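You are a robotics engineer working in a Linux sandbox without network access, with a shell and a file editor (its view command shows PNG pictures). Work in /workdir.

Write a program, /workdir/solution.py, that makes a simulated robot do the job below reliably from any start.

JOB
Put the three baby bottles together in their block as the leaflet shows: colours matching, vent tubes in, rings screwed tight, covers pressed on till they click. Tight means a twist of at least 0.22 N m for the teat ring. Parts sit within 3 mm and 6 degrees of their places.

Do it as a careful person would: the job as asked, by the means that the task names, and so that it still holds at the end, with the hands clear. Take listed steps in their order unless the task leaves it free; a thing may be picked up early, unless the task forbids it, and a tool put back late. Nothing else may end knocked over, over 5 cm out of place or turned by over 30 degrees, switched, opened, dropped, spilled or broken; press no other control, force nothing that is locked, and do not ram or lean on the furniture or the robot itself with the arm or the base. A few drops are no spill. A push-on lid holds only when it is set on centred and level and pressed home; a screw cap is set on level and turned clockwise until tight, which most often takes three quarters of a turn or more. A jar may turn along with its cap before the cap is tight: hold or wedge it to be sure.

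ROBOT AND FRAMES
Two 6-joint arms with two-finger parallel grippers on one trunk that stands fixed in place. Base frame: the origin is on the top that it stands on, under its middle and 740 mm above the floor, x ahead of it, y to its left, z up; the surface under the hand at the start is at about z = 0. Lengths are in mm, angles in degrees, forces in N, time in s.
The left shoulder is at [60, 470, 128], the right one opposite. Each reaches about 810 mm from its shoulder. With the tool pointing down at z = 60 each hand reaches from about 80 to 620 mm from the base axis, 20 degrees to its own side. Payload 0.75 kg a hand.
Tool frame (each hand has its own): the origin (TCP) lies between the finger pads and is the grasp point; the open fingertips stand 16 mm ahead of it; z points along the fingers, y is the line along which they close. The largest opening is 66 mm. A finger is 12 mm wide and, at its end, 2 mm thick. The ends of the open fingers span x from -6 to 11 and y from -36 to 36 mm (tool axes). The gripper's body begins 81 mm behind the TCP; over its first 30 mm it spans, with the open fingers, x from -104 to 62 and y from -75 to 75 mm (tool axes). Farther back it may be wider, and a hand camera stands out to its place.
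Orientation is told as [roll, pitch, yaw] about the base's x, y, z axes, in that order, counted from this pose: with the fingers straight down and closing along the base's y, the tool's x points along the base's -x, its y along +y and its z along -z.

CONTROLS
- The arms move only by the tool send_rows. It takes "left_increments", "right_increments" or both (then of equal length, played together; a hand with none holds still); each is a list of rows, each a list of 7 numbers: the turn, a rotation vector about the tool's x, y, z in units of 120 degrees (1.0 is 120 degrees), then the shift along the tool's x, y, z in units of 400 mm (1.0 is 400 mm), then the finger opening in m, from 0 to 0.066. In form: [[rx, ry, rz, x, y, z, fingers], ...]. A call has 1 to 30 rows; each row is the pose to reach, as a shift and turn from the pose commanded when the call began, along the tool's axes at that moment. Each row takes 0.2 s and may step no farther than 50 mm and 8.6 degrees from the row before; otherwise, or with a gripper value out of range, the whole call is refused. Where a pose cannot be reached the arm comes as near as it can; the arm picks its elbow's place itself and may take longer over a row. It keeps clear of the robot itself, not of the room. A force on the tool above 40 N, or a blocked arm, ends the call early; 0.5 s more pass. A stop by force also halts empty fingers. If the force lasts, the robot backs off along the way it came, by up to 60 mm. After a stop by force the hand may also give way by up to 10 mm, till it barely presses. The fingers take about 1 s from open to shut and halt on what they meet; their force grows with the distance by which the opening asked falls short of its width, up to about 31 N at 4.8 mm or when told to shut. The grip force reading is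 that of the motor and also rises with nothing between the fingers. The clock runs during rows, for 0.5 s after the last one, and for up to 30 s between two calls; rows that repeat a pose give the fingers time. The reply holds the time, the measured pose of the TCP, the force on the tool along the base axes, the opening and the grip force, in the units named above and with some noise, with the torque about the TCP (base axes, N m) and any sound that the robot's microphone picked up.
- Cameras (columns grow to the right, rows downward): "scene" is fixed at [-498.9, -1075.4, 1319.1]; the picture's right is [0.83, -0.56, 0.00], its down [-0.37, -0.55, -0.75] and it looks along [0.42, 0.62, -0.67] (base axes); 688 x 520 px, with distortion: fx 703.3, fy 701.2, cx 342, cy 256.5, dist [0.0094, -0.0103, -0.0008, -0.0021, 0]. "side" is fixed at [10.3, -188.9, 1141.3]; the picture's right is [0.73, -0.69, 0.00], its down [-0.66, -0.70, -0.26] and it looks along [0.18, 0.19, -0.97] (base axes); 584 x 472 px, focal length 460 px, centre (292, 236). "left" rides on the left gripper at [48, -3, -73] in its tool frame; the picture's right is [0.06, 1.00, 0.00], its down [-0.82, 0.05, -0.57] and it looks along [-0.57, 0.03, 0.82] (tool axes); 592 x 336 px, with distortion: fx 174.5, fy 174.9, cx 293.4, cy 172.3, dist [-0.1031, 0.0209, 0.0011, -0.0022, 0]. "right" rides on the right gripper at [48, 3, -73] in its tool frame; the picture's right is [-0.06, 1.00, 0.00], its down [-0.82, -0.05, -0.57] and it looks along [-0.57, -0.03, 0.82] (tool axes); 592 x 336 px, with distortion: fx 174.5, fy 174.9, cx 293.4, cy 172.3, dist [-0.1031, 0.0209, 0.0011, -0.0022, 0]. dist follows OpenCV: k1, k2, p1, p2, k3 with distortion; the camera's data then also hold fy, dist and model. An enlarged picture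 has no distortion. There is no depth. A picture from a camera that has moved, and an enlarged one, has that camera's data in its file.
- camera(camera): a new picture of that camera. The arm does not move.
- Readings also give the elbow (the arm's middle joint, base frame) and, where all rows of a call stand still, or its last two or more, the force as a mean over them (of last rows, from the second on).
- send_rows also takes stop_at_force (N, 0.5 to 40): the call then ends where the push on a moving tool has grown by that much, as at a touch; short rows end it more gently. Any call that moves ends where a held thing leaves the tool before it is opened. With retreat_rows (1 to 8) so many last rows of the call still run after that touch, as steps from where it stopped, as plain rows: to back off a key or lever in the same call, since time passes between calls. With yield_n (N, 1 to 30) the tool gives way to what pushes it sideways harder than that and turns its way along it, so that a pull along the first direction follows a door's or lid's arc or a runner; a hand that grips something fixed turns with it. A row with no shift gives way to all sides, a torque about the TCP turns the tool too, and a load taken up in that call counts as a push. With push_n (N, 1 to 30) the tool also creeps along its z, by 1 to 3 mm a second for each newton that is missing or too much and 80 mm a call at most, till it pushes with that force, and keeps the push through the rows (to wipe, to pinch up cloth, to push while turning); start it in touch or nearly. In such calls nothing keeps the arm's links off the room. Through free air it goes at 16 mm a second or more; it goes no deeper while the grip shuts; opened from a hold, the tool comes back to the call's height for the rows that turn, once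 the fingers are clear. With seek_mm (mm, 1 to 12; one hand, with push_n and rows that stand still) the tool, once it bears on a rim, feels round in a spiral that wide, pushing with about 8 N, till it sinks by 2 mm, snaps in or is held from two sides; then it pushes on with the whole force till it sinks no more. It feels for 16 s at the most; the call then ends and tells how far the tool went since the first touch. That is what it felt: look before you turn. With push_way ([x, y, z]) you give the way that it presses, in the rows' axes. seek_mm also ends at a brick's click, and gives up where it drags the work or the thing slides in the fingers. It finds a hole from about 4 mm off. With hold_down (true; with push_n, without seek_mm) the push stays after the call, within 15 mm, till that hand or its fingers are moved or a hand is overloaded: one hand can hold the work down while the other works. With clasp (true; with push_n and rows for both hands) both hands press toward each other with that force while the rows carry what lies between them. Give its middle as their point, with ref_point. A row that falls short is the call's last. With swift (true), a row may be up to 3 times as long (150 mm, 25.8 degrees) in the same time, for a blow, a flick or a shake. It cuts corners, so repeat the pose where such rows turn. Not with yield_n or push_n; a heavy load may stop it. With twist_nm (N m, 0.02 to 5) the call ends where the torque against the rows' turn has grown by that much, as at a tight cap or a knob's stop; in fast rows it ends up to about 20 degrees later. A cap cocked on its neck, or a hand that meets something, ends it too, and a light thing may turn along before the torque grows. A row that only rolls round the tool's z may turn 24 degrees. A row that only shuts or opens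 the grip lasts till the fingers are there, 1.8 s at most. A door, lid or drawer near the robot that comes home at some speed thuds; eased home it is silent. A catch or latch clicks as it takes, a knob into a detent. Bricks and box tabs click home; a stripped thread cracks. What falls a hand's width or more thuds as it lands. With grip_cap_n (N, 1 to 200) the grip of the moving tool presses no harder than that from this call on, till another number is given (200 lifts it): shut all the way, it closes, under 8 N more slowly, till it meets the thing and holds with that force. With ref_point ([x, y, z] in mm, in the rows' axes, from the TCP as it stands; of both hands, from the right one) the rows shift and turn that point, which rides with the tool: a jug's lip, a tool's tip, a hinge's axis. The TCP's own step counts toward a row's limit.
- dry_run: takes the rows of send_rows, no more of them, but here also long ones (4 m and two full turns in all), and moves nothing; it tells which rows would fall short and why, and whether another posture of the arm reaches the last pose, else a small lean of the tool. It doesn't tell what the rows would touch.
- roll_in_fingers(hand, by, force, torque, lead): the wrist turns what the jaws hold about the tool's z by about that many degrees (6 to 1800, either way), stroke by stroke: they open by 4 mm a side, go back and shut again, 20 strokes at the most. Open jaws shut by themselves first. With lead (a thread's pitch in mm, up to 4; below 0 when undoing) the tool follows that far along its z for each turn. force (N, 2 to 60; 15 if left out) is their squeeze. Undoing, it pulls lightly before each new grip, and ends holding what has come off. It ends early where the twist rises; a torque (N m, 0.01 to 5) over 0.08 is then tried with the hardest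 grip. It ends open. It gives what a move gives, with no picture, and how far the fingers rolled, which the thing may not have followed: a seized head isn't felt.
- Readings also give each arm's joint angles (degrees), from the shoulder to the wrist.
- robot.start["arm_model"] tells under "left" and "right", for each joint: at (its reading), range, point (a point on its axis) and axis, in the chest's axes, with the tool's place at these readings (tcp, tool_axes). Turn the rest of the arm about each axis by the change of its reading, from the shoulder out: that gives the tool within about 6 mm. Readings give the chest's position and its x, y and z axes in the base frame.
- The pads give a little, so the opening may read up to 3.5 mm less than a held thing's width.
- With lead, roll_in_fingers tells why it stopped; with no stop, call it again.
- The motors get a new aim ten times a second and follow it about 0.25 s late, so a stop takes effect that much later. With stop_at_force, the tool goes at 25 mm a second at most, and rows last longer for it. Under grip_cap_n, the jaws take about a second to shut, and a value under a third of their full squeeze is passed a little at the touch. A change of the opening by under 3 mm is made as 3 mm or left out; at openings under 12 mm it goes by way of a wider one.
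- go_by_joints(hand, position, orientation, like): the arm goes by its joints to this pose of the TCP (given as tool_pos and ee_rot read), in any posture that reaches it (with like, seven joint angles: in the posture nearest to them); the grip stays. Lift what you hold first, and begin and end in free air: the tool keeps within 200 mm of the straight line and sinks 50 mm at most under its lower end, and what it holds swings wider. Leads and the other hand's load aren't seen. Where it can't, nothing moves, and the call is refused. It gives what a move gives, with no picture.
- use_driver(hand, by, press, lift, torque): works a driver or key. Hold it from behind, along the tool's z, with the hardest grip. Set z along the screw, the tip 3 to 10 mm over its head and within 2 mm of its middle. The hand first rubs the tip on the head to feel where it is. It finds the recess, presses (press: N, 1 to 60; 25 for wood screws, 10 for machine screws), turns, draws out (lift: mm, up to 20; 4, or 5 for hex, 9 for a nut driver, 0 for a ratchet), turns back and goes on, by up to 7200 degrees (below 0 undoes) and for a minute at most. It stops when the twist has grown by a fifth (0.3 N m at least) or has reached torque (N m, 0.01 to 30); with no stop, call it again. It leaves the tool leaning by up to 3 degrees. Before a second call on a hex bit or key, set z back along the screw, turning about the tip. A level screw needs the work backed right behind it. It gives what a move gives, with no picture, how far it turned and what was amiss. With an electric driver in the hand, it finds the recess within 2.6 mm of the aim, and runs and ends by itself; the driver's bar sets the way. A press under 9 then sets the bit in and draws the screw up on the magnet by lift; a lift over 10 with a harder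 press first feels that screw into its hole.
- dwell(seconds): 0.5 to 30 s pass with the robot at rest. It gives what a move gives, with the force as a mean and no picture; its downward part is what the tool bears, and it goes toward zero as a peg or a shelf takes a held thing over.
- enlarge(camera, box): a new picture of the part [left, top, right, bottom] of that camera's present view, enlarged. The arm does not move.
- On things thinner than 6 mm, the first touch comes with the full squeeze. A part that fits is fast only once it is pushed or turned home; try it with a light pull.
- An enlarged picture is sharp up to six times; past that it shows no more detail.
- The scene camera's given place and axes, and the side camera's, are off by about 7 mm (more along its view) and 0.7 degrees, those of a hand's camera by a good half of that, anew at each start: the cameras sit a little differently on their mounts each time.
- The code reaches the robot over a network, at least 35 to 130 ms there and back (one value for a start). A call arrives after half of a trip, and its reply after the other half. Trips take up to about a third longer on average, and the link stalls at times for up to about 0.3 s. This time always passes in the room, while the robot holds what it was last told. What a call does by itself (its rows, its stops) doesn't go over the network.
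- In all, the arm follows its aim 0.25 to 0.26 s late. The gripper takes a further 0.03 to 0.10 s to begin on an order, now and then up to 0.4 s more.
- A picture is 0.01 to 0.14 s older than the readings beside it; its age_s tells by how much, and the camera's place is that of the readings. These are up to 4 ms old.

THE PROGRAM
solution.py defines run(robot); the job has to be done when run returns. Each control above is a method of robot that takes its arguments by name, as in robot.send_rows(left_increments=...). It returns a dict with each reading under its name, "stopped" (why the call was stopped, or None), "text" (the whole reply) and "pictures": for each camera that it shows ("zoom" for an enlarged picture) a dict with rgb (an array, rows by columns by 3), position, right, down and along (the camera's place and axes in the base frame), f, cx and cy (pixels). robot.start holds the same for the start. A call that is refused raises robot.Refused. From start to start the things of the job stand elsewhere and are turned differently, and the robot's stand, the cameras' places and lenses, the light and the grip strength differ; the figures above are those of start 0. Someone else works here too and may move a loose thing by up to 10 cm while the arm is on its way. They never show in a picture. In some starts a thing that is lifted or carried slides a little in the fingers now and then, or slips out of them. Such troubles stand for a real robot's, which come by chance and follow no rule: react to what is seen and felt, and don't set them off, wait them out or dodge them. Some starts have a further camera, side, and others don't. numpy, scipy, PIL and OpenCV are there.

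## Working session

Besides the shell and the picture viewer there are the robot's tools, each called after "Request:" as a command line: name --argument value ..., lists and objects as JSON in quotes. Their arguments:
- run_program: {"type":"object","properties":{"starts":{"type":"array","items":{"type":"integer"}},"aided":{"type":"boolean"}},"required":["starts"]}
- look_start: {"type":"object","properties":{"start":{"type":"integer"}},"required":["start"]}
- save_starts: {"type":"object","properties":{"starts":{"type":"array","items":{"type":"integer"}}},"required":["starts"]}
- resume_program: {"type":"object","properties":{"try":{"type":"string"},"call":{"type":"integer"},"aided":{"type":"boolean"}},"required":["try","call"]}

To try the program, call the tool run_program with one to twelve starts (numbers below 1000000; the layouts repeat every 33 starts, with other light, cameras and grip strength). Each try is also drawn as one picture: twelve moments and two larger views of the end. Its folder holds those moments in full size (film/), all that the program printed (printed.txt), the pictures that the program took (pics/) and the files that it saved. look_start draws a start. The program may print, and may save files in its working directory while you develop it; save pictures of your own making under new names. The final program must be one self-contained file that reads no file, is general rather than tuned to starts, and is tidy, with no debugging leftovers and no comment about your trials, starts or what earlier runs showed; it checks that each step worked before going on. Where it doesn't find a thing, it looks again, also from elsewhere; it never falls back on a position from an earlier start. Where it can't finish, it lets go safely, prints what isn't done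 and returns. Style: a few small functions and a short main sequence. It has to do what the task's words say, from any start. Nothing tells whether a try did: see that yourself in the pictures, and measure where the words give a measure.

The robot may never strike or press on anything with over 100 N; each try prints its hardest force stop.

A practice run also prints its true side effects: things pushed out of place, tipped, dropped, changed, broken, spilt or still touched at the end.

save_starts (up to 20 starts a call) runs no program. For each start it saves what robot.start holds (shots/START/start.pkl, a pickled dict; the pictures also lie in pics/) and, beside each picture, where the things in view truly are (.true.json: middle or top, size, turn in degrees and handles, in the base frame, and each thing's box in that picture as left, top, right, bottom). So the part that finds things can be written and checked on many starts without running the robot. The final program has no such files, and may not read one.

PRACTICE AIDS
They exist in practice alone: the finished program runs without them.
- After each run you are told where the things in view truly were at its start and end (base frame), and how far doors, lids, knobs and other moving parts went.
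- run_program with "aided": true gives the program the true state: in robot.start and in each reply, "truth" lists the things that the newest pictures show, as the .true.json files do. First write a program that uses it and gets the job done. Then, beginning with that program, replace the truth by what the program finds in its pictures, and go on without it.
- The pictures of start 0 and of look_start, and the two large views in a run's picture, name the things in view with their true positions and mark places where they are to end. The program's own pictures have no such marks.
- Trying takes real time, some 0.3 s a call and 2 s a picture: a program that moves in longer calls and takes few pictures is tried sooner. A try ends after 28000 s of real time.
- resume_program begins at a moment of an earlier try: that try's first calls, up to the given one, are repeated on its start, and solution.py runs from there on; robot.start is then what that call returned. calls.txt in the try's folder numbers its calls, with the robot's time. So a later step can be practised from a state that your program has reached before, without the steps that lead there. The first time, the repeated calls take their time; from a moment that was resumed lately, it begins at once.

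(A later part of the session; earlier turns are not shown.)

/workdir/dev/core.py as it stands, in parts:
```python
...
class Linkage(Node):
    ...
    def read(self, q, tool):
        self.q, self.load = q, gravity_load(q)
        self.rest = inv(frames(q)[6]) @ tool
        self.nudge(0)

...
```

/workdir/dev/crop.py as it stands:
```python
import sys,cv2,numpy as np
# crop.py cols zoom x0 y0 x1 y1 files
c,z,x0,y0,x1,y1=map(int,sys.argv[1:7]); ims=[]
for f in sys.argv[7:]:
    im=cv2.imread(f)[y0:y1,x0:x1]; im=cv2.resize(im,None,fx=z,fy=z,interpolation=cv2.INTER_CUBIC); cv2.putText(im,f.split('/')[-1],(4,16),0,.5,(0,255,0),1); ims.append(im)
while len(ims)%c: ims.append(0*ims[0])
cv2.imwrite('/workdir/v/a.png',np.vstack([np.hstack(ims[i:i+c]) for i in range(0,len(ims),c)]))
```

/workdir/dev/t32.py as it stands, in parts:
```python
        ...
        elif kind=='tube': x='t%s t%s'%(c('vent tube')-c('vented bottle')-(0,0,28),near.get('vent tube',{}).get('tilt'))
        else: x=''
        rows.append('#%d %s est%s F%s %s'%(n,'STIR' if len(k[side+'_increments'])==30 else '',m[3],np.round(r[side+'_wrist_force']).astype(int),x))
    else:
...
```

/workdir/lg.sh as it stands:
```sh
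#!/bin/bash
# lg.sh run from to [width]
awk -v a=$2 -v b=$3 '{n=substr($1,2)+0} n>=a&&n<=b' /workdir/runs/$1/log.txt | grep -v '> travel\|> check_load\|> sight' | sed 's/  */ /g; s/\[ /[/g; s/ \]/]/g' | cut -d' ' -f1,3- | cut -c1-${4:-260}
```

```bash
cd /workdir; export OMP_NUM_THREADS=1 OPENBLAS_NUM_THREADS=1; cd dev; python3 t32.py 031_start54 ring 0 425 2>&1 | tr '|' '\n' | cut -c1-120; cd ..; ./lg.sh 031_start54 325 345 400 | sed 's/block [^;]*; //'
```

```text
#205 est[0.6 0.6 7.9] aim 5.7 F[1 2 0] r[0 1 8] t1 tube[0 1] bt0 
 #207 est[0.5 -0.9 4.6] aim 5.7 F[2 5 0] r[0 0 5] t0 tube[0 1] bt0 
 #208 est[1.8 -0.7 3.3] aim 1.2 F[1 2 0] r[0 1 4] t0 tube[0 1] bt0 
 #209 est[0.7 -0.3 0.8] aim -1.5 F[1 0 0] r[1 1 0] t0 tube[1 1] bt0
#273 est[1.5 -0.5 5.7] aim 5.7 F[0 1 -1] r[1 -1 7] t1 tube[1 -1] bt0 
 #274 est[1.3 -0.5 1.2] aim 1.2 F[2 4 0] r[1 0 3] t1 tube[2 0] bt1 
 #275 est[0.7 -1 1.1] aim -1.5 F[1 0 -1] r[0 -1 0] t1 tube[0 -1] bt1
#325 . r12 p[284.6 15.7 195.2] F[4 7 3] Tz0.02 gap66.0 
#326 look r -bottleO 0.00 v0.1 s0.0 [-0. 0.3 8.3] ax[0. -0.1] e[-3 0 0] t0/0; ringO 0.74 v1.0 s0.5 [-0. -0.4 100.6] ax[-0.5 -0.3] e[-2 -1 0] t1/0; -tube0 0.00 v0.0 s0.0 [-0.7 0.4 41.3] ax[-0. 0.] e[-4 -2 0] t0/0
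#326 === step 8 ring real 1460
#326 > fit_next ring
#326 > install ringP bottleP
#326 > pick right ringP [160.1 -132.8 20.9]t10 [0. 0. 55.]
#326 > reach_for right ringP [160.1 -132.8 20.9]t10 66
#327 . r30 p[161.6 -128.7 79.3] F[0 -4 1] Tz0.14 gap66.0 
#328 . r8 p[161.5 -133.9 79.9] F[1 4 -2] Tz0.02 gap66.0 
#329 look r ringP 0.66 v1.0 s0.9 [160.4 -133.7 -0.1] e[-3 0 -1] t0/0
#330 . r11 p[158.9 -130.3 42.6] F[0 -1 0] Tz0.03 gap66.0 
#331 look r ringP 0.65 v1.0 s0.7 [160.4 -133.8 -0.1] e[-3 0 -1] t0/0
#332 . r10 p[158.8 -126.1 20.9] F[-1 2 0] Tz-0.03 gap66.0 
#332 home [0.3 -5.2 21.3] -> [0.6 -1.1 -0.2]
#333 . r1 p[158.7 -125.2 21.1] F[0 0 0] Tz0.05 gap49.0 {'grip_cap_n': 200} 
#334 . r12 p[159.4 -125.5 76.3] F[2 2 -1] Tz0.04 gap49.0 
#335 look r ringP 0.73 v0.8 s0.3 [4. 0. 20.9] ax[-9.8 0.2] e[-3 0 -1] t0/0
#335 > put right bottleP [0. 0. 105.5]t0 [380.7 -11.3 134.7]t10
#336 . r21 p[379.2 -2.2 177.4] F[1 1 -1] Tz0.05 gap49.0 
#337 look r -bottleP 0.32 v0.4 s1.1 [96. -0.7 8.1] ax[0.1 -0.1] e[-2 -2 0] t0/0; ringP 0.73 v0.8 s0.5 [4. 0.1 21.] ax[-10.2 0.3] e[-2 -2 -1] t1/0; -tube1 0.63 v0.3 s0.5 [-1.6 -0.6 41.4] ax[0. 0.] e[-3 -2 -1] t0/0
#337 > peek right bottleP [380.8 -11.6 113.5]
#338 . r12 p[317.3 -2.6 200.7] F[-2 -5 -4] Tz-0.05 gap49.0 
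#339 look r bottleO 0.85 v0.2 s0.5 [0.1 -0. 8.2] ax[0. -0.1] e[-3 0 0] t0/0; bottleP 0.45 v0.6 s1.3 [97.4 -1.1 8.1] ax[0.1 -0.1] e[-1 -2 0] t0/0; ringO 0.68 v0.5 s0.6 [-0.1 -0.3 100.4] ax[-0. -0.] e[-2 -1 0] t0/0; ringP 0.68 v0.8 s0.4 [4. 0. 21.3] ax[-10.2 0.2] e[-3 -2 -1] t1/1; -tube0 0.00 v0.0 s0.0 [-0.6 0.5 41.3] ax[-0. 0.] e[-3 -2 0] t0/0; 
#340 . r12 p[380. -1.4 177.4] F[1 3 -1] Tz0.00 gap49.0 
#341 . r11 p[380.9 -2. 150.2] F[9 12 3] Tz0.00 gap49.0 
#342 look r -bottleP 0.00 v0.2 s0.0 [97.2 -1.1 8.1] ax[0.1 -0.1] e[-1 -2 0] t0/0; ringP 0.73 v0.8 s0.1 [3.9 0.1 21.3] ax[-10.3 0.2] e[-3 -2 -1] t0/1; -tube1 0.00 v0.0 s0.0 [-0.7 0.8 41.4] ax[0. 0.] e[-3 -2 -1] t0/0
#342 home [0.3 0.8 -0.4] -> [0.3 0.8 -0.4]
#343 . r18 p[380.3 -4.1 142.4] F[-5 -6 -4] Tz0.01 gap49.0 
#343 at [-0.2 -0.9 6.8] aim 5.7
#344 . r16 p[381.5 -2.9 142.1] F[0 0 0] Tz0.04 gap49.0 
#344 at [1. -0.1 6.4] aim 1.2
#345 look r -bottleP 0.04 v0.2 s0.8 [97.2 -1.1 8.1] ax[0.1 -0.1] e[-1 -2 0] t0/0; ringP 0.71 v0.8 s0.2 [3.9 0.1 21.5] ax[-10.3 0.2] e[-2 -1 -2] t0/1; -tube1 0.00 v0.0 s0.0 [-0.7 0.8 41.4] ax[0. 0.] e[-3 -2 -1] t0/0
```

```bash
cd /workdir; export OMP_NUM_THREADS=1 OPENBLAS_NUM_THREADS=1; cd dev; sed -i "s/^    else:\$/    if m[2]=='LOWER' or 0:/" t32.py; python3 - <<'E'
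s=open('/workdir/dev/t32.py').read()
s+="\nif rows: print(re.sub(r' +',' ',' | '.join(rows)).replace('[ ','[').replace('. ',' ').replace('.]',']'))\n"
s=s.replace("        else: x=''\n        rows","        else: x=''\n        rows")
open('/workdir/dev/t32.py','w').write(s)
E
python3 t32.py 031_start54 ring 326 470 2>&1 | tr '|' '\n' | cut -c1-120; cd ..; grep "^#339 " runs/031_start54/log.txt | cut -c1-900; grep "^#38[0-9] .*look" runs/031_start54/log.txt | sed 's/.*\(bottleP[^;]*\);.*\(tube1.*\)/\1 \2/' | cut -c1-250;  r=runs/031_start54; python3 dev/crop.py 2 2 270 20 620 260 $r/o0337.jpg $r/o0339.jpg $r/o0381.jpg $r/o0379.jpg
```

```text
#343 est[-0.2 -0.9 6.8] aim 5.7 F[-5 -6 -4] r[1 -2 8] t0 tube[2 -1] bt0 
 #344 est[1 -0.1 6.4] aim 1.2 F[0 0 0] r[2 -1 8] t1 tube[2 -1] bt0 
 #346 est[0.8 0.4 5 ] aim 1.2 F[3 3 0] r[3 0 7] t0 tube[2 0] bt0 
 #348 est[0.4 0.5 4.7] aim 1.2 F[6 9 4] r[2 -1 6] t1 tube[3 -1] bt0 
 #350 est[1.1 1 5.7] aim 1.2 F[0 1 -2] r[3 1 7] t0 tube[3 1] bt0 
 #352 est[0.6 -0.5 5.1] aim 1.2 F[6 8 2] r[2 0 7] t0 tube[2 -1] bt0 
 #354 est[1.7 -0.1 5.8] aim 1.2 F[5 9 3] r[4 0 7] t1 tube[3 -1] bt0 
 #356 est[1 1.6 7.8] aim 1.2 F[3 4 2] r[3 2 9] t0 tube[3 -1] bt0 
 #358 est[-1.5 -2.6 4.7] aim 1.2 F[-4 -7 -3] r[0 -3 7] t0 tube[1 -2] bt1 
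 #360 est[2.6 1.2 7.8] aim 1.2 F[4 5 3] r[4 1 9] t0 tube[0 -4] bt0 
 #362 est[-0.8 -0.7 7.4] aim 1.2 F[-2 -5 -1] r[1 0 9] t0 tube[0 -4] bt0 
 #364 est[1.3 -1.2 5 ] aim 1.2 F[6 10 6] r[3 -1 7] t0 tube[2 -1] bt1 
 #366 est[2.2 1.9 7.6] aim 1.2 F[4 4 3] r[4 2 9] t1 tube[2 -2] bt0 
 #368 est[-1.6 -1.5 3.5] aim 1.2 F[2 4 0] r[0 -1 5] t1 tube[1 -2] bt0 
 #370 est[1.7 -0.6 7.4] aim 1.2 F[-8 -10 -4] r[4 0 9] t1 tube[0 -1] bt0 
 #372 est[-0.4 2 7.3] aim 1.2 F[2 2 1] r[1 3 9] t1 tube[0 -1] bt0 
 #374 est[-1.6 -2.9 5.3] aim 1.2 F[-3 -4 -2] r[1 -2 7] t1 tube[0 -2] bt0 
 #386 est[1.4 -0.4 8.1] aim 5.7 F[6 10 2] r[2 -2 9] t1 tube[1 -2] bt0 
 #388 est[1 -0.7 9 ] aim 5.7 F[2 3 0] r[2 -2 10] t1 tube[1 -2] bt0 
 #390 est[-0.1 -3.2 6.6] aim 5.7 F[-4 -4 -4] r[1 -5 7] t1 tube[1 -3] bt0 
 #391 est[1.6 -1.1 5.7] aim 1.2 F[-3 -4 -1] r[3 -3 7] t1 tube[2 -4] bt0 
 #393 est[1.3 -0.2 5.8] aim 1.2 F[0 -2 0] r[3 -2 7] t1 tube[2 -3] bt0 
 #395 est[1.3 -0.9 5.8] aim 1.2 F[5 8 5] r[3 -4 7] t1 tube[2 -4] bt0 
 #397 est[2.4 0.1 5.6] aim 1.2 F[0 0 0] r[4 -2 6] t0 tube[3 -2] bt0 
 #399 est[0.2 -0.5 8.1] aim 1.2 F[4 6 3] r[2 -3 9] t1 tube[2 -3] bt0 
 #401 est[2 -1.4 6 ] aim 1.2 F[-2 -1 0] r[4 -4 7] t0 tube[3 -3] bt0 
 #403 est[1.7 1.8 5.7] aim 1.2 F[4 7 4] r[3 -2 7] t1 tube[4 -2] bt1 
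 #405 est[-0.4 -3.3 8.3] aim 1.2 F[-4 -5 -1] r[1 -6 9] t1 tube[3 -2] bt0 
 #407 est[2.1 1 5.7] aim 1.2 F[-4 -5 -1] r[4 -1 6] t1 tube[3 -2] bt0 
 #409 est[0.2 0.7 8.3] aim 1.2 F[5 7 4] r[2 -2 9] t0 tube[0 0] bt0 
 #411 est[1.7 -0.9 5.8] aim 1.2 F[6 9 5] r[3 -5 6] t1 tube[3 -4] bt0 
 #413 est[2.1 1.4 8.7] aim 1.2 F[1 0 0] r[4 -1 10] t1 tube[3 -3] bt0 
 #415 est[-0.7 -2.9 8.1] aim 1.2 F[0 1 0] r[1 -5 9] t1 tube[1 -5] bt0 
 #417 est[3.3 -0 8.3] aim 1.2 F[1 1 2] r[5 -2 9] t1 tube[1 -4] bt0 
 #419 est[0.7 1.4 5.8] aim 1.2 F[5 8 2] r[3 -2 7] t1 tube[2 -2] bt0 
 #421 est[-0.4 -2.9 5.7] aim 1.2 F[1 4 1] r[1 -6 7] t1 tube[1 -5] bt0 
 #432 est[0.6 -1.2 9.6] aim 5.7 F[-3 -6 -3] r[2 -6 10] t1 tube[0 -6] bt0 
 #434 est[0.1 -0.9 6.6] aim 5.7 F[-3 -4 -2] r[2 -5 7] t1 tube[2 -5] bt0 
 #435 est[1.3 -0 5.9] aim 1.2 F[0 1 0] r[3 -4 7] t1 tube[2 -5] bt0 
 #437 est[0.3 0 5.8] aim 1.2 F[-3 -4 -2] r[2 -3 6] t1 tube[2 -3] bt0 
 #439 est[1.1 -0.8 6.1] aim 1.2 F[1 2 -1] r[3 -5 6] t1 tube[2 -4] bt0 
 #441 est[1.9 1 6.4] aim 1.2 F[-1 -2 1] r[4 -3 7] t2 tube[4 -3] bt0 
 #443 est[0 -1.2 9.2] aim 1.2 F[-4 -7 -1] r[2 -4 10] t1 tube[4 -4] bt0 
 #445 est[1.1 -0.6 6.2] aim 1.2 F[-3 -4 -1] r[3 -5 7] t1 tube[3 -4] bt0 
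 #447 est[0.7 2.1 9.1] aim 1.2 F[1 1 1] r[2 -2 9] t1 tube[2 -6] bt0 
 #449 est[0.3 -0.6 6.1] aim 1.2 F[2 3 0] r[2 -5 6] t1 tube[1 -6] bt0 
 #451 est[2.4 0.4 8.2] aim 1.2 F[-5 -7 -2] r[4 -3 9] t2 tube[2 -4] bt0 
 #453 est[-0.4 -0.4 6.8] aim 1.2 F[-4 -5 -3] r[1 -4 7] t2 tube[1 -4] bt0 
 #455 est[1.8 -2.3 6.7] aim 1.2 F[3 4 3] r[4 -5 7] t1 tube[2 -6] bt0 
 #457 est[3 2.2 9 ] aim 1.2 F[2 3 4] r[5 -2 10] t1 tube[3 -7] bt0 
 #459 est[-1.1 -1.4 6.4] aim 1.2 F[0 1 0] r[1 -6 7] t1 tube[0 -6] bt0 
 #461 est[2.9 1.4 8.7] aim 1.2 F[2 4 4] r[5 -3 9] t1 tube[1 -6] bt0 
 #463 est[0.4 2.5 5.5] aim 1.2 F[5 7 2] r[2 -2 6] t1 tube[2 -2] bt0 
 #465 est[-1.9 -2.2 7.6] aim 1.2 F[-1 1 1] r[0 -7 8] t1 tube[-1 -7] bt0
#339 751s           look r block 0.70 v0.4 s1.0 [286.2   6.8  -0. ] e[-2 -1  0] t0/0; bottleO 0.85 v0.2 s0.5 [ 0.1 -0.   8.2] ax[ 0.  -0.1] e[-3  0  0] t0/0; bottleP 0.45 v0.6 s1.3 [97.4 -1.1  8.1] ax[ 0.1 -0.1] e[-1 -2  0] t0/0; ringO 0.68 v0.5 s0.6 [ -0.1  -0.3 100.4] ax[-0. -0.] e[-2 -1  0] t0/0; ringP 0.68 v0.8 s0.4 [ 4.   0.  21.3] ax[-10.2   0.2] e[-3 -2 -1] t1/1; -tube0 0.00 v0.0 s0.0 [-0.6  0.5 41.3] ax[-0.  0.] e[-3 -2  0] t0/0; tube1 0.77 v0.7 s0.6 [-0.7  0.8 41.4] ax[0. 0.] e[-3 -2 -1] t0/0
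bottleP 0.49 v0.5 s1.1 [96.8 -2.7  8.1] ax[ 0.1 -0.1] e[-2 -4  0] t0/0 tube1 0.83 v0.9 s0.3 [-0.2  1.  41.5] ax[0. 0.] e[-3 -1 -1] t0/0
bottleP 0.00 v0.2 s0.0 [96.4 -3.   8.1] ax[ 0.1 -0.1] e[-2 -4  0] t0/0 tube1 0.00 v0.0 s0.0 [-0.2  1.2 41.5] ax[0. 0.] e[-2 -1 -1] t0/0
bottleP 0.00 v0.2 s0.0 [96.3 -3.   8.1] ax[ 0.1 -0.1] e[-1 -4  0] t0/0 tube1 0.00 v0.0 s0.0 [-0.1  1.2 41.5] ax[0. 0.] e[-3 -2 -1] t0/0
bottleP 0.00 v0.2 s0.0 [96.3 -3.   8.1] ax[ 0.1 -0.1] e[-2 -4  0] t0/0 tube1 0.00 v0.0 s0.0 [-0.1  1.2 41.5] ax[0. 0.] e[-3 -3 -1] t0/0
```

```bash
cd /workdir; wc -l src/*.py; cat src/60_skills.py
```

```text
  281 src/10_geom.py
  324 src/20_vision.py
  146 src/30_arm.py
  187 src/40_plan.py
   95 src/45_search.py
  253 src/50_scene.py
  347 src/60_skills.py
   83 src/70_main.py
 1716 total


# ---------------------------------------------------------------- picking and placing

class Hold:
    """A way to hold a part: the fingertips' height on it, its width there, the opening before and the squeeze."""

    def __init__(self, tips, width, opening, squeeze, leans=range(-60, 61, 10)):
        self.width, self.opening, self.squeeze = width, opening, squeeze
        self.grips = np.array([grip(tips, lean) for lean in leans])


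ACROSS = (-110, -90, -70, 70, 90, 110)
HOLDS = dict(bottle=[Hold(96, 37, 58, 200, range(-30, 61, 10))], ring=[Hold(4, 49.5, 66, 200)], cover=[Hold(14, 48, 66, 16)],
             tube=[Hold(77.5, 14, 27, 18)] + [Hold(z, 7.6, 24, 18, ACROSS) for z in (12, 30, 48)])
# How a part goes onto its seat: the seat's height in the holder, the height on the part of what has to line up,
# the heights over the seat at which the hand pauses to look, and the steps down: each with the height that
# is aimed at and the height above which a rim has stopped the part.
SEATS = dict(bottle=(8, 0, (50, 28), [(18.5, 20.5), (13.5, 15.3), (-1.5, 5)]), tube=(41.5, 70.5, (90, 2.2), []),
             ring=(105.5, 0, (45, 15), [(5.7, 7.6), (1.2, 3.3), (-1.5, 3.3)]), cover=(11, 0, (60, 14), [(2, 5), (-1, 5)]))
ON_TABLE = (50, 9), [(-2, np.inf)]
HOPS = spin(2, 137.5 * np.arange(16))[:, :3, 0] * .8 * np.sqrt(np.arange(16))[:, None]
PEEKS = np.vstack([0 * UP] + [circle(radius, z, 8) for radius in (35, 60) for z in (0, 25)])


def sight(scene, arm, thing):
    """Looks at a thing that the hand works on, and makes sure that it shows."""
    scene.look(arm)
    if not thing.seen:
        scene.doubt(thing)
        raise Trouble('a %s is not where it was' % thing.kind)


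def check_load(scene, arm):
    """Makes sure that the held part is still there, and sees how it sits in the fingers."""
    if arm.gap < 3:
        raise Trouble('a %s has slipped' % arm.held.kind)
    scene.shake(arm.held, .3)
    return scene.look(arm)


def near(arm, T):
    off = step_between(arm.tool.pose(), T)
    return norm(off[:3]) < 7 and norm(off[3:]) < 2.5


def reach_for(scene, arm, thing, tool, opening):
    """Brings the open fingers round a thing, to a tool pose that keeps to it as its estimate improves."""
    before = thing.pose()
    target = lambda back: like(before, thing.pose()) @ inv(before) @ tool @ pose(-back * UP)
    arm.opening = opening
    scene.go(arm, target(HOVER))
    sight(scene, arm, thing)
    if not near(arm, target(HOVER)):
        arm.glide(target(HOVER))
        sight(scene, arm, thing)
    others = scene.obstacles(thing)
    if clearance(arm, arm.joints(np.array([target(back) for back in (30, 12, 0)])), others, opening)[0].min() < 0:
        raise Trouble('a %s is hemmed in' % thing.kind)
    arm.glide(target(22))
    sight(scene, arm, thing)
    arm.home_in(target(0), PINCH, 2.2)


def pick(scene, arm, thing, hold, tool, lift):
    reach_for(scene, arm, thing, tool, hold.opening)
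    thing.handled = True
    arm.shut(hold.squeeze)
    if not hold.width - 4.5 < arm.gap < hold.width + 2.5:
        scene.shake(thing, 2)
        scene.doubt(thing)
        raise Trouble('the fingers missed a %s' % thing.kind)
    scene.grasp(arm, thing)
    arm.heard = ''
    arm.glide(shifted(arm.tool.pose(), lift))
    check_load(scene, arm)


def peek(scene, arm, view, holder, spot):
    """Looks at a spot on the holder, from a little aside if the load hides it in this view."""
    load, now = arm.held, arm.tool.pose()
    rims = circle(27, 0, 16) + spot - PEEKS[:, None]
    shown = [sample(view.open, view.project(rim)) * ~blocks_view(load.kind, load.pose(), rim, view.eye) for rim in rims]
    q = arm.joints(shifted(now, [PEEKS / 2, PEEKS]))
    room = clearance(arm, q, scene.obstacles(), arm.gap, load)[0].min(0)
    best = np.argmin(strain(q[1]) + crowding(room) + norm(PEEKS) / 40 - 10 * np.mean(shown, 1))
    if best:
        arm.glide(shifted(now, PEEKS[best]))
    for thing in scene.things:
        if thing is holder or thing.parent is holder is not scene.block:
            scene.shake(thing, 6 if thing.kind == 'tube' else 1.5)
    check_load(scene, arm)
    if scene.block.shown > .18 and not (holder.seen or scene.block.seen):
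        sight(scene, arm, scene.block)


def feel_down(scene, arm, T, point, height, limit):
    """Lowers the load to this height over a tool pose, hopping round on a rim that stops it above the limit.

    Tells at what shift it got past.
    """
    for aside in HOPS:
        levels = np.r_[np.arange(arm.miss(T, point)[2] + 1.9, height, -2.5), height]
        path = [shifted(arm.tool.pose(), 1.9 * UP)] * 2 + [shifted(T, aside + z * UP) for z in (levels[0], *levels)]
        arm.follow(arm.joints(np.array(path)), True)
        if arm.miss(T, point)[2] < limit:
            return aside
        check_level(scene, arm)
    raise Trouble('a %s does not go onto its seat' % arm.held.kind)


def check_level(scene, arm):
    check_load(scene, arm)
    if tilt(arm.held.pose()) > 5.5:
        raise Trouble('a %s has tipped in the fingers' % arm.held.kind)


def flange_lead(scene, holder):
    """The shift that centres a ring over the flange of a tube that lies askew on the neck of this bottle."""
    offsets = [(carry(tube.pose(), 70.5 * UP) - carry(holder.pose(), 112 * UP)) * (1, 1, 0)
               for tube in scene.parts('tube') if holder and tube.parent is holder]
    return sum((offset * ramp(norm(offset), 0, 2.5) for offset in offsets), 0 * UP)


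def put(scene, arm, holder, seat, tool):
    """Sets the held part down on a seat in the holder's frame, or on the table, and lets go."""
    thing = arm.held
    mate, (high, low), steps = SEATS[thing.kind][1:] if holder else (MIDDLE[thing.kind], *ON_TABLE)
    goal = lambda: holder.pose() @ seat if holder else seat
    target = lambda height: shifted(like(thing.pose(), goal()) @ inv(thing.local), height * UP)
    point = lambda: carry(thing.local, mate * UP)
    scene.go(arm, shifted(tool, high * UP))
    view = check_load(scene, arm)
    if holder:
        peek(scene, arm, view, holder, carry(goal(), mate * UP))
    if tilt(inv(tool) @ target(0)) > 14:
        raise Trouble('a %s has turned in the fingers' % thing.kind)
    if not near(arm, target(high)):
        arm.glide(target(high))
    arm.glide(target(low))
    check_load(scene, arm)
    arm.home_in(target(low), point(), 1.5 if steps else 1.1)
    T, lead = target(0), flange_lead(scene, holder)
    for step in steps:
        T, lead = shifted(T, feel_down(scene, arm, shifted(T, lead), point(), *step)), 0 * UP
    if holder and steps:
        check_level(scene, arm)
    let_go(scene, arm, holder)
    sight(scene, arm, thing)


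def let_go(scene, arm, holder=None):
    """Opens the fingers and draws them back."""
    if arm.held:
        scene.release(arm, holder)
    arm.open_to(min(arm.gap + 16, OPEN))
    arm.glide(arm.tool.pose() @ pose(-HOVER * UP))


class Errand:
    """Taking one part to a seat: in one grasp, or else with a stop on the table."""
    STOPOVER = 9

    def __init__(self, scene, thing, holder):
        self.scene, self.thing, self.holder = scene, thing, holder
        x = scene.pocket(thing.colour) if holder is scene.block else 0
        self.seat, self.holds = pose((x, 0, SEATS[thing.kind][0])), HOLDS[thing.kind]
        self.goal, self.obstacles = holder.pose() @ self.seat, scene.obstacles(thing)
        self.rise = SEATS[thing.kind][2][0] * UP
        self.lift = self.rise if thing.parent else way_out(thing.kind, thing.pose(), self.obstacles)

    def costs(self, T, lift):
        """The cost of meeting the part at T, for each arm and grip."""
        return np.array([np.concatenate([visits(arm, T, hold.grips, lift, hold.opening, self.obstacles)[0].min(1)
                                         for hold in self.holds]) for arm in self.scene.arms])

    def first(self):
        return self.costs(self.thing.pose(), self.lift)

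    def last(self):
        return self.costs(self.goal, self.rise)

    def on_table(self, lean):
        """Poses of the part at this tilt on free spots of the table."""
        rests = spin(2, np.arange(0, 360, 60 if lean else 360)) @ resting(self.thing.kind, lean)
        return [shifted(rest, spot) for spot in free_spots(self.obstacles, 6 if lean else 12) for rest in rests]

    def stopovers(self):
        """Poses on the table: each with the costs of meeting the part there and of taking it on from there."""
        poses = self.on_table(RESTS['tube'][1] if self.thing.kind == 'tube' else 0)
        there = [self.costs(T, ON_TABLE[0][0] * UP) for T in poses]
        return [(T, costs, (costs + self.last).min() + self.STOPOVER) for T, costs in zip(poses, there)]

    def fetch(self):
        """Picks the part up with the arm and grasp that make the whole errand easiest, and returns that arm."""
        total = self.first + self.last
        if total.min() > self.first.min() + self.last.min() + self.STOPOVER:
            total = np.min([total] + [self.first + costs + rest for _, costs, rest in self.stopovers], 0)
        if not np.isfinite(total.min()):
            self.scene.doubt(self.thing)
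            raise Trouble('a %s cannot be grasped' % self.thing.kind)
        side, index = np.unravel_index(np.argmin(total), total.shape)
        arm, (hold, chosen) = self.scene.arms[side], [(hold, g) for hold in self.holds for g in hold.grips][index]
        costs, tools = visits(arm, self.thing.pose(), chosen[None], self.lift, hold.opening, self.obstacles)
        self.thing.holder, self.thing.seat = self.holder, self.seat
        pick(self.scene, arm, self.thing, hold, tools[0, np.argmin(costs)], self.lift)
        return arm

    def deliver(self, arm, aside=False):
        """Puts the held part on its seat if this grasp allows it, else aside on the table."""
        def option(holder, seat, T, lift, rest):
            costs, tools = visits(arm, T, inv(self.thing.local)[None], lift, arm.gap + 16, self.obstacles)
            costs = costs[0] + (np.nan_to_num(arm.joints(tools[0])[:, 5] - arm.q[5]) / 200) ** 2
            return costs.min() + rest, holder, seat, tools[0, np.argmin(costs)]

        options = [option(self.holder, self.seat, self.goal, self.rise, np.inf if aside else 0)]
        if options[0][0] > 2 * self.STOPOVER:
            options += [option(None, T, T, ON_TABLE[0][0] * UP, min(rest, 99)) for T, _, rest in self.stopovers]
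        for lean in (60, 40, 20, 0):
            if not np.isfinite([option[0] for option in options]).any():
                options += [option(None, T, T, ON_TABLE[0][0] * UP, 0) for T in self.on_table(lean)]
        cost, *where = min(options, key=lambda option: option[0])
        if not np.isfinite(cost):
            raise Trouble('there is nowhere to put a %s' % self.thing.kind)
        put(self.scene, arm, *where)

    def done(self):
        """Whether the part sits squarely on its seat."""
        thing, mate = self.thing, SEATS[self.thing.kind][1] * UP
        if thing.parent is not self.holder or thing.turned:
            return thing.parent is self.holder
        off = inv(self.seat) @ thing.local
        if (carry(off, mate) - mate)[2] > (6.5 if thing.kind == 'ring' else 4.5) or tilt(off) > 5:
            return False
        if thing.kind in ('bottle', 'tube'):
            self.scene.settle(thing, self.seat, 1.5 if thing.kind == 'bottle' else 20)
        return norm((thing.local - self.seat)[:2, 3]) < (3.2 if thing.kind == 'tube' else 4)


def install(scene, thing, holder):
    """Takes a part to its seat on the holder."""
    for _ in range(4):
        errand = Errand(scene, thing, holder)
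        if errand.done():
            return
        errand.deliver(next((arm for arm in scene.arms if arm.held is thing), None) or errand.fetch())
    raise Trouble('a %s does not sit right' % thing.kind)


# ---------------------------------------------------------------- screwing and pressing

TIGHT_HEIGHT, TIGHT_TWIST, FULL_TURN = 100.5, .25, 640


def stroke_for(scene, ring):
    """The arm, grip, first tool pose and angle of the longest clockwise stroke on a ring."""
    options = []
    for arm, lean in itertools.product(scene.arms, (0, -8, 8, -16, 16, -26, 26)):
        held = grip(14.5, lean, (.5, 0, 13))
        costs, tools = (a[0, ::-1] for a in visits(arm, aligned(ring.pose(), UP), held[None], 0 * UP, 58,
                                                   scene.obstacles(ring)))
        q = arm.joints(tools)
        onward = (costs < 30) & np.roll(costs < 30, -1) & (np.abs(np.roll(q, -1, 0) - q).max(1) < 30)
        steps = [np.argmin(np.r_[np.roll(onward, -i), False]) for i in range(len(q))]
        first = np.argmax(steps)
        if steps[first] >= 4:
            merit = min(steps[first], 20) - abs(lean) - np.median(np.roll(costs, -first)[:steps[first]])
            options.append((merit - arm.parked, arm, held, tools[first], 10 * steps[first]))
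    if not options:
        raise Trouble('a ring is out of reach')
    return max(options, key=lambda option: option[0])[1:]


def swing(T, held, angle, pace):
    """Tool poses that turn clockwise from T about the axis of what the tool grips."""
    return T @ inv(held) @ spin(2, -np.linspace(0, angle, int(angle / pace) + 2)) @ held


def grip_ledge(arm):
    """Shuts the fingers on the narrow upper part of a ring, so that their tips stand just over its wide part."""
    for _ in range(5):
        arm.shut(200)
        if 39 < arm.gap < 45.5:
            return
        T = shifted(arm.tool.pose(), (3.5 if arm.gap > 42 else -3.5) * UP)
        arm.open_to(58)
        arm.glide(T)
    raise Trouble('the fingers missed a ring')


def stroke(arm, held, angle, firm):
    """Turns a ring once and goes back. The push on it wedges the bottle. Tells whether it resisted the twist."""
    grip_ledge(arm)
    start, force = arm.tool.pose(), 35 if firm else 18
    arm.press(force)
    path = joints_for(swing(frames(arm.q)[6], held, angle, 2 if firm else 7)[1:])
    stopped = arm.press(force, path, **(dict(twist_nm=TIGHT_TWIST) if firm else {}))
    arm.press(0)
    arm.open_to(58)
    start[2, 3] = arm.tool.place()[2] + .5
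    arm.fly(arm.joints(swing(start, held, 0 if stopped and firm else angle, 20)[::-1]))
    arm.home_in(start, PINCH, 1.6)
    return 'torque' in (stopped or '')


def screw(scene, ring):
    """Turns a ring down its thread, and on till it has twice withstood the twist of a tight one."""
    if not ring.turned:
        scene.settle(ring, ring.seat, 1)
    arm, held, tool, span = stroke_for(scene, ring)
    reach_for(scene, arm, ring, tool, 58)
    while ring.turned < FULL_TURN:
        angle = min(span, FULL_TURN - ring.turned)
        ring.turned += angle
        stroke(arm, held, angle, False)
    withstood = 0
    for _ in range(8):
        withstood += withstood < 2 and stroke(arm, held, min(span, 60), True)
    scene.expect(ring, ring.parent, like(ring.local, pose(TIGHT_HEIGHT * UP)), [.7, .7, 2.5, 2, 2, 1])
    let_go(scene, arm)
    sight(scene, arm, ring)
    if withstood < 2 or ring.local[2, 3] > TIGHT_HEIGHT + 4 or tilt(ring.local) > 5:
        raise Trouble('a ring is not tight')
    scene.settle(ring, pose(TIGHT_HEIGHT * UP), .4)


def click_on(scene, cover):
    """Presses on a cover with the shut fingertips, harder and harder, till it clicks."""
    grips = np.array([grip(53, lean, (3.2, 0, FINGERTIP)) for lean in range(-30, 31, 10)])
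    options = [(*visits(arm, cover.pose(), grips, 0 * UP, 0, scene.obstacles(cover)), arm) for arm in scene.arms]
    costs, tools, arm = min(options, key=lambda option: option[0].min() + 2 * option[2].parked)
    clicked = lambda: any('snap' in each.heard for each in scene.arms)
    reach_for(scene, arm, cover, tools[np.unravel_index(np.argmin(costs), costs.shape)], 0)
    arm.follow(arm.line(shifted(arm.tool.pose(), -10 * UP), 2.5), True)
    for force in (16, 25, 34):
        if not clicked():
            arm.press(force)
    arm.press(0)
    let_go(scene, arm)
    scene.shake(cover, 1)
    sight(scene, arm, cover)
    if not clicked():
        raise Trouble('a cover does not click on')
    scene.settle(cover, cover.seat, .4)
```

```bash
cd /workdir; cat src/70_main.py src/30_arm.py
```

```text
# ---------------------------------------------------------------- the job

HOLDERS = dict(bottle='block', tube='bottle', ring='bottle', cover='ring')
FASTENINGS = dict(ring=screw, cover=click_on)


def choose(scene, kind):
    """The part of this kind to do next, and its holder: the one that has been begun, or else the easiest."""
    parts = [part for part in scene.parts(kind) if not part.fitted]
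    for part in parts:
        if part.handled:
            return part, part.holder
    taken = [part.holder for part in scene.parts(kind) if part.fitted]
    holders = [scene.block] * 3 if kind == 'bottle' else [h for h in scene.parts(HOLDERS[kind]) if h not in taken]
    errands = [Errand(scene, part, holder) for part, holder in zip(parts, holders)]
    costs = np.array([[min((a.first + b.last).min(), 30) for b in errands] for a in errands])
    each = range(len(parts))
    orders = [each] if kind in ('bottle', 'ring') else itertools.permutations(each)
    order = min(orders, key=lambda order: costs[each, order].sum())
    first = np.argmin(costs[each, order])
    return parts[first], holders[order[first]]


def fit_next(scene, kind):
    locate(scene)
    part, holder = choose(scene, kind)
    install(scene, part, holder)
    if kind in FASTENINGS:
        FASTENINGS[kind](scene, part)
    part.fitted = True
    for arm in scene.arms:
        arm.heard = ''


def recover(scene):
    """Gets the hands clear after a step has failed, and notes what has slipped out of them."""
    for arm in scene.arms:
        if arm.held and arm.gap < 3:
            scene.lose(arm.held)
            arm.held = None
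        if not arm.parked:
            with contextlib.suppress(Trouble):
                arm.press(0)
                if arm.held:
                    arm.glide(shifted(arm.tool.pose(), 30 * UP))
                else:
                    let_go(scene, arm)


def insist(scene, kind):
    """Fits one more part of a kind, in several tries if need be."""
    for tries_left in range(7, -1, -1):
        try:
            return fit_next(scene, kind)
        except Trouble as trouble:
            recover(scene)
            if isinstance(trouble, Missing) or not tries_left:
                raise


def withdraw(scene):
    """Sets down what a hand still holds, and takes both hands out of the way."""
    for arm in scene.arms:
        with contextlib.suppress(Trouble):
            if arm.held:
                Errand(scene, arm.held, arm.held.holder).deliver(arm, aside=True)
        with contextlib.suppress(Trouble):
            if not arm.parked:
                scene.park(arm)


def run(robot):
    scene = Scene(robot)
    try:
        for kind in ('bottle', 'tube', 'ring', 'cover'):
            for _ in COLOURS:
                insist(scene, kind)
    except Trouble as trouble:
        print('Stopped, because %s.' % trouble)
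        print('Not fitted:', ', '.join(part.colour + ' ' + part.kind for part in scene.things[3:] if not part.fitted))
    withdraw(scene)


# ---------------------------------------------------------------- arms

OPEN = 66
JOINT_SIGNS = dict(left=np.array([-1, 1, 1, -1, 1, -1]), right=np.ones(6))
SAG, SLACK = np.array([(0, -.9, -.65, -1.8, -1.3, 0), (0, .35, 0, 0, 0, 0)])
GIVE = np.array([1.33, .216, .23, .73, 1.54, 5.5])
QUIVER, FADE = np.array([.6, 1.8, -1.7, .6, .7, .7]), np.r_[np.linspace(1, .35, 8), 0]
WOBBLE = np.array([.5, .5, .5, .12, .12, .12])


class Trouble(Exception):
    """A step did not work."""


def euler_pose(position, angles):
    roll, pitch, yaw = angles
    return pose(position) @ spin(2, yaw) @ spin(1, pitch) @ spin(0, roll) @ DOWN


def command_for(q):
    """The command under which the soft joints come to rest at these readings."""
    return q + SAG * gravity_load(q) + SLACK


class Arm:
    """One arm: its readings, the estimate of where its tool and camera truly are, and its motions."""

    def __init__(self, robot, belief, side):
        self.robot, self.belief, self.side = robot, belief, side
        self.origin = pose(np.add(robot.start['arm_model'][side]['point'][1], robot.start['chest position']))
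        self.shoulder = Node(belief, None, self.origin, [4, 3, 3, .3, .3, 0])
        self.linkage = Linkage(belief, self.shoulder)
        self.tool = Node(belief, self.linkage, np.eye(4), WOBBLE)
        self.q = None
        mount = inv(self.take(robot.start)) @ camera_pose(robot.start['pictures'][side])
        self.camera = Node(belief, self.tool, mount, [3, 3, 4.5, .35, .35, .45])
        self.fingers = Thing(belief, 'fingers', None, self.tool, [.15, .15, .15, .05, .05, .05])
        self.gains = white_balance(robot.start['pictures'][side]['rgb'])
        self.opening, self.held, self.parked, self.heard, self.barred = OPEN, None, False, '', []
        self.aim = command_for(self.q)

    def take(self, reply):
        """Takes in the readings of a reply, and returns the tool pose that it tells."""
        side = self.side
        self.gap, self.force = reply[side + '_finger_gap'], norm(np.array(reply[side + '_wrist_force']))
        q = np.delete(reply[side + '_joint angles'], 2) * JOINT_SIGNS[side]
        if self.q is not None:
            keep = np.exp(-norm(q - self.q) / 40)
            self.belief.forget(self.tool.slot, WOBBLE, keep)
            self.tool.local = nudged(np.eye(4), keep * step_between(np.eye(4), self.tool.local))
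        read = euler_pose(reply[side + '_tool_pos'], reply[side + '_ee_rot'])
        finer = joints_for(inv(self.origin) @ read)
        self.q = finer if np.abs(finer - q).max() < .5 else q
        self.linkage.read(self.q, inv(self.origin) @ read)
        return read

    def joints(self, T):
        """The joint readings at which the tool truly has these poses."""
        q = joints_for(inv(self.shoulder.local) @ T @ inv(self.tool.local))
        return q - self.linkage.error(self.linkage.load)

    def send(self, aims, **options):
        """Runs through these commanded joint angles, one row each. Tells why the arm stopped early, if it did."""
        for first in range(0, len(aims), 30):
            part = np.array(aims[first:first + 30])
            steps = inv(frames(self.aim)[6]) @ frames(part)[6]
            rows = np.array([[*rotvec(T) / 120, *T[:3, 3] / 400, self.opening / 1000] for T in steps])
            try:
                reply = self.robot.send_rows(**{self.side + '_increments': rows.tolist()}, **options)
            except self.robot.Refused as refusal:
                raise Trouble('a move was refused: %s' % refusal)
            self.aim = part[-1]
            self.take(reply)
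            self.heard += ' '.join(line for line in reply['text'].split('\n') if line.startswith('heard'))
            if 'out of reach' in reply['text'] and norm(step_between(frames(self.aim)[6], frames(self.q)[6])[:3]) > 12:
                self.barred.append(self.aim)
                reply['stopped'] = 'the pose is out of reach'
            if reply['stopped']:
                self.aim = command_for(self.q)
                return reply['stopped']

    def follow(self, path, quivering=False):
        """Moves through these joint readings. A quiver that fades at the end keeps the joints from sticking."""
        if not np.isfinite(path).all():
            raise Trouble('a pose is out of reach')
        aims = [self.aim]
        for q in path:
            goal = command_for(q)
            tools = frames(np.linspace(aims[-1], goal, 9))[6]
            pace = max(norm(step_between(a, b).reshape(2, 3) / [[36], [6.5]]).max() for a, b in zip(tools, tools[1:]))
            aims += list(np.linspace(aims[-1], goal, int(8 * pace) + 2)[1:])
        quiver = np.r_[np.full(len(aims) - 1, quivering), FADE] * np.clip(gravity_load(path[-1])[1] / 1.45, 1, 1.3)
        quiver[-2::-2] *= -1
        stopped = self.send(aims[1:] + aims[-1:] * len(FADE) + np.outer(quiver, QUIVER))
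        if stopped:
            raise Trouble('the %s arm stopped: %s' % (self.side, stopped))

    def fly(self, path):
        """Follows a path that ends in free air, where the arm shows what its commands truly come to."""
        self.follow(path)
        if self.force > 18:
            raise Trouble('the %s arm has met something' % self.side)
        self.aim = self.aim + .3 * (command_for(self.q) - self.aim)

    def line(self, T, stride=22):
        """The joint readings along a straight line to this true pose of the tool."""
        now = self.tool.pose()
        step = step_between(now, T)
        count = int(max(norm(step[:3]) / stride, norm(step[3:]) / 5)) + 1
        return self.joints(np.array([nudged(now, step * (i + 1) / count) for i in range(count)]))

    def miss(self, T, point=(0, 0, 0)):
        """How far a point of the tool frame is from where this pose would have it."""
        return carry(self.tool.pose(), point) - carry(T, point)

    def glide(self, T):
        self.fly(self.line(T))

    def home_in(self, T, point, within):
        """Glides toward a pose till a point of the tool is this near to its place."""
        for _ in range(2):
            if norm(self.miss(T, point) * (1, 1, .4)) > within:
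                self.glide(T)

    def press(self, force, path=None, **options):
        """Presses down with this force, where the arm stands or all along a path of joint angles."""
        def aim(q):
            points, axes = joint_axes(q)
            torques = (np.cross(frames(q)[6][:3, 3] - points, -force / 1000 * UP) * axes).sum(1)
            return command_for(q) + GIVE * torques

        aims = np.linspace(self.aim, aim(self.q), 4)[1:] if path is None else [aim(q) for q in path]
        return self.send(aims, **options)

    def open_to(self, opening):
        self.opening = opening
        for _ in range(4):
            self.send([self.aim])
            if abs(self.gap - opening) < 3:
                break

    def shut(self, squeeze):
        self.opening = 0
        self.send([self.aim], grip_cap_n=squeeze)
```

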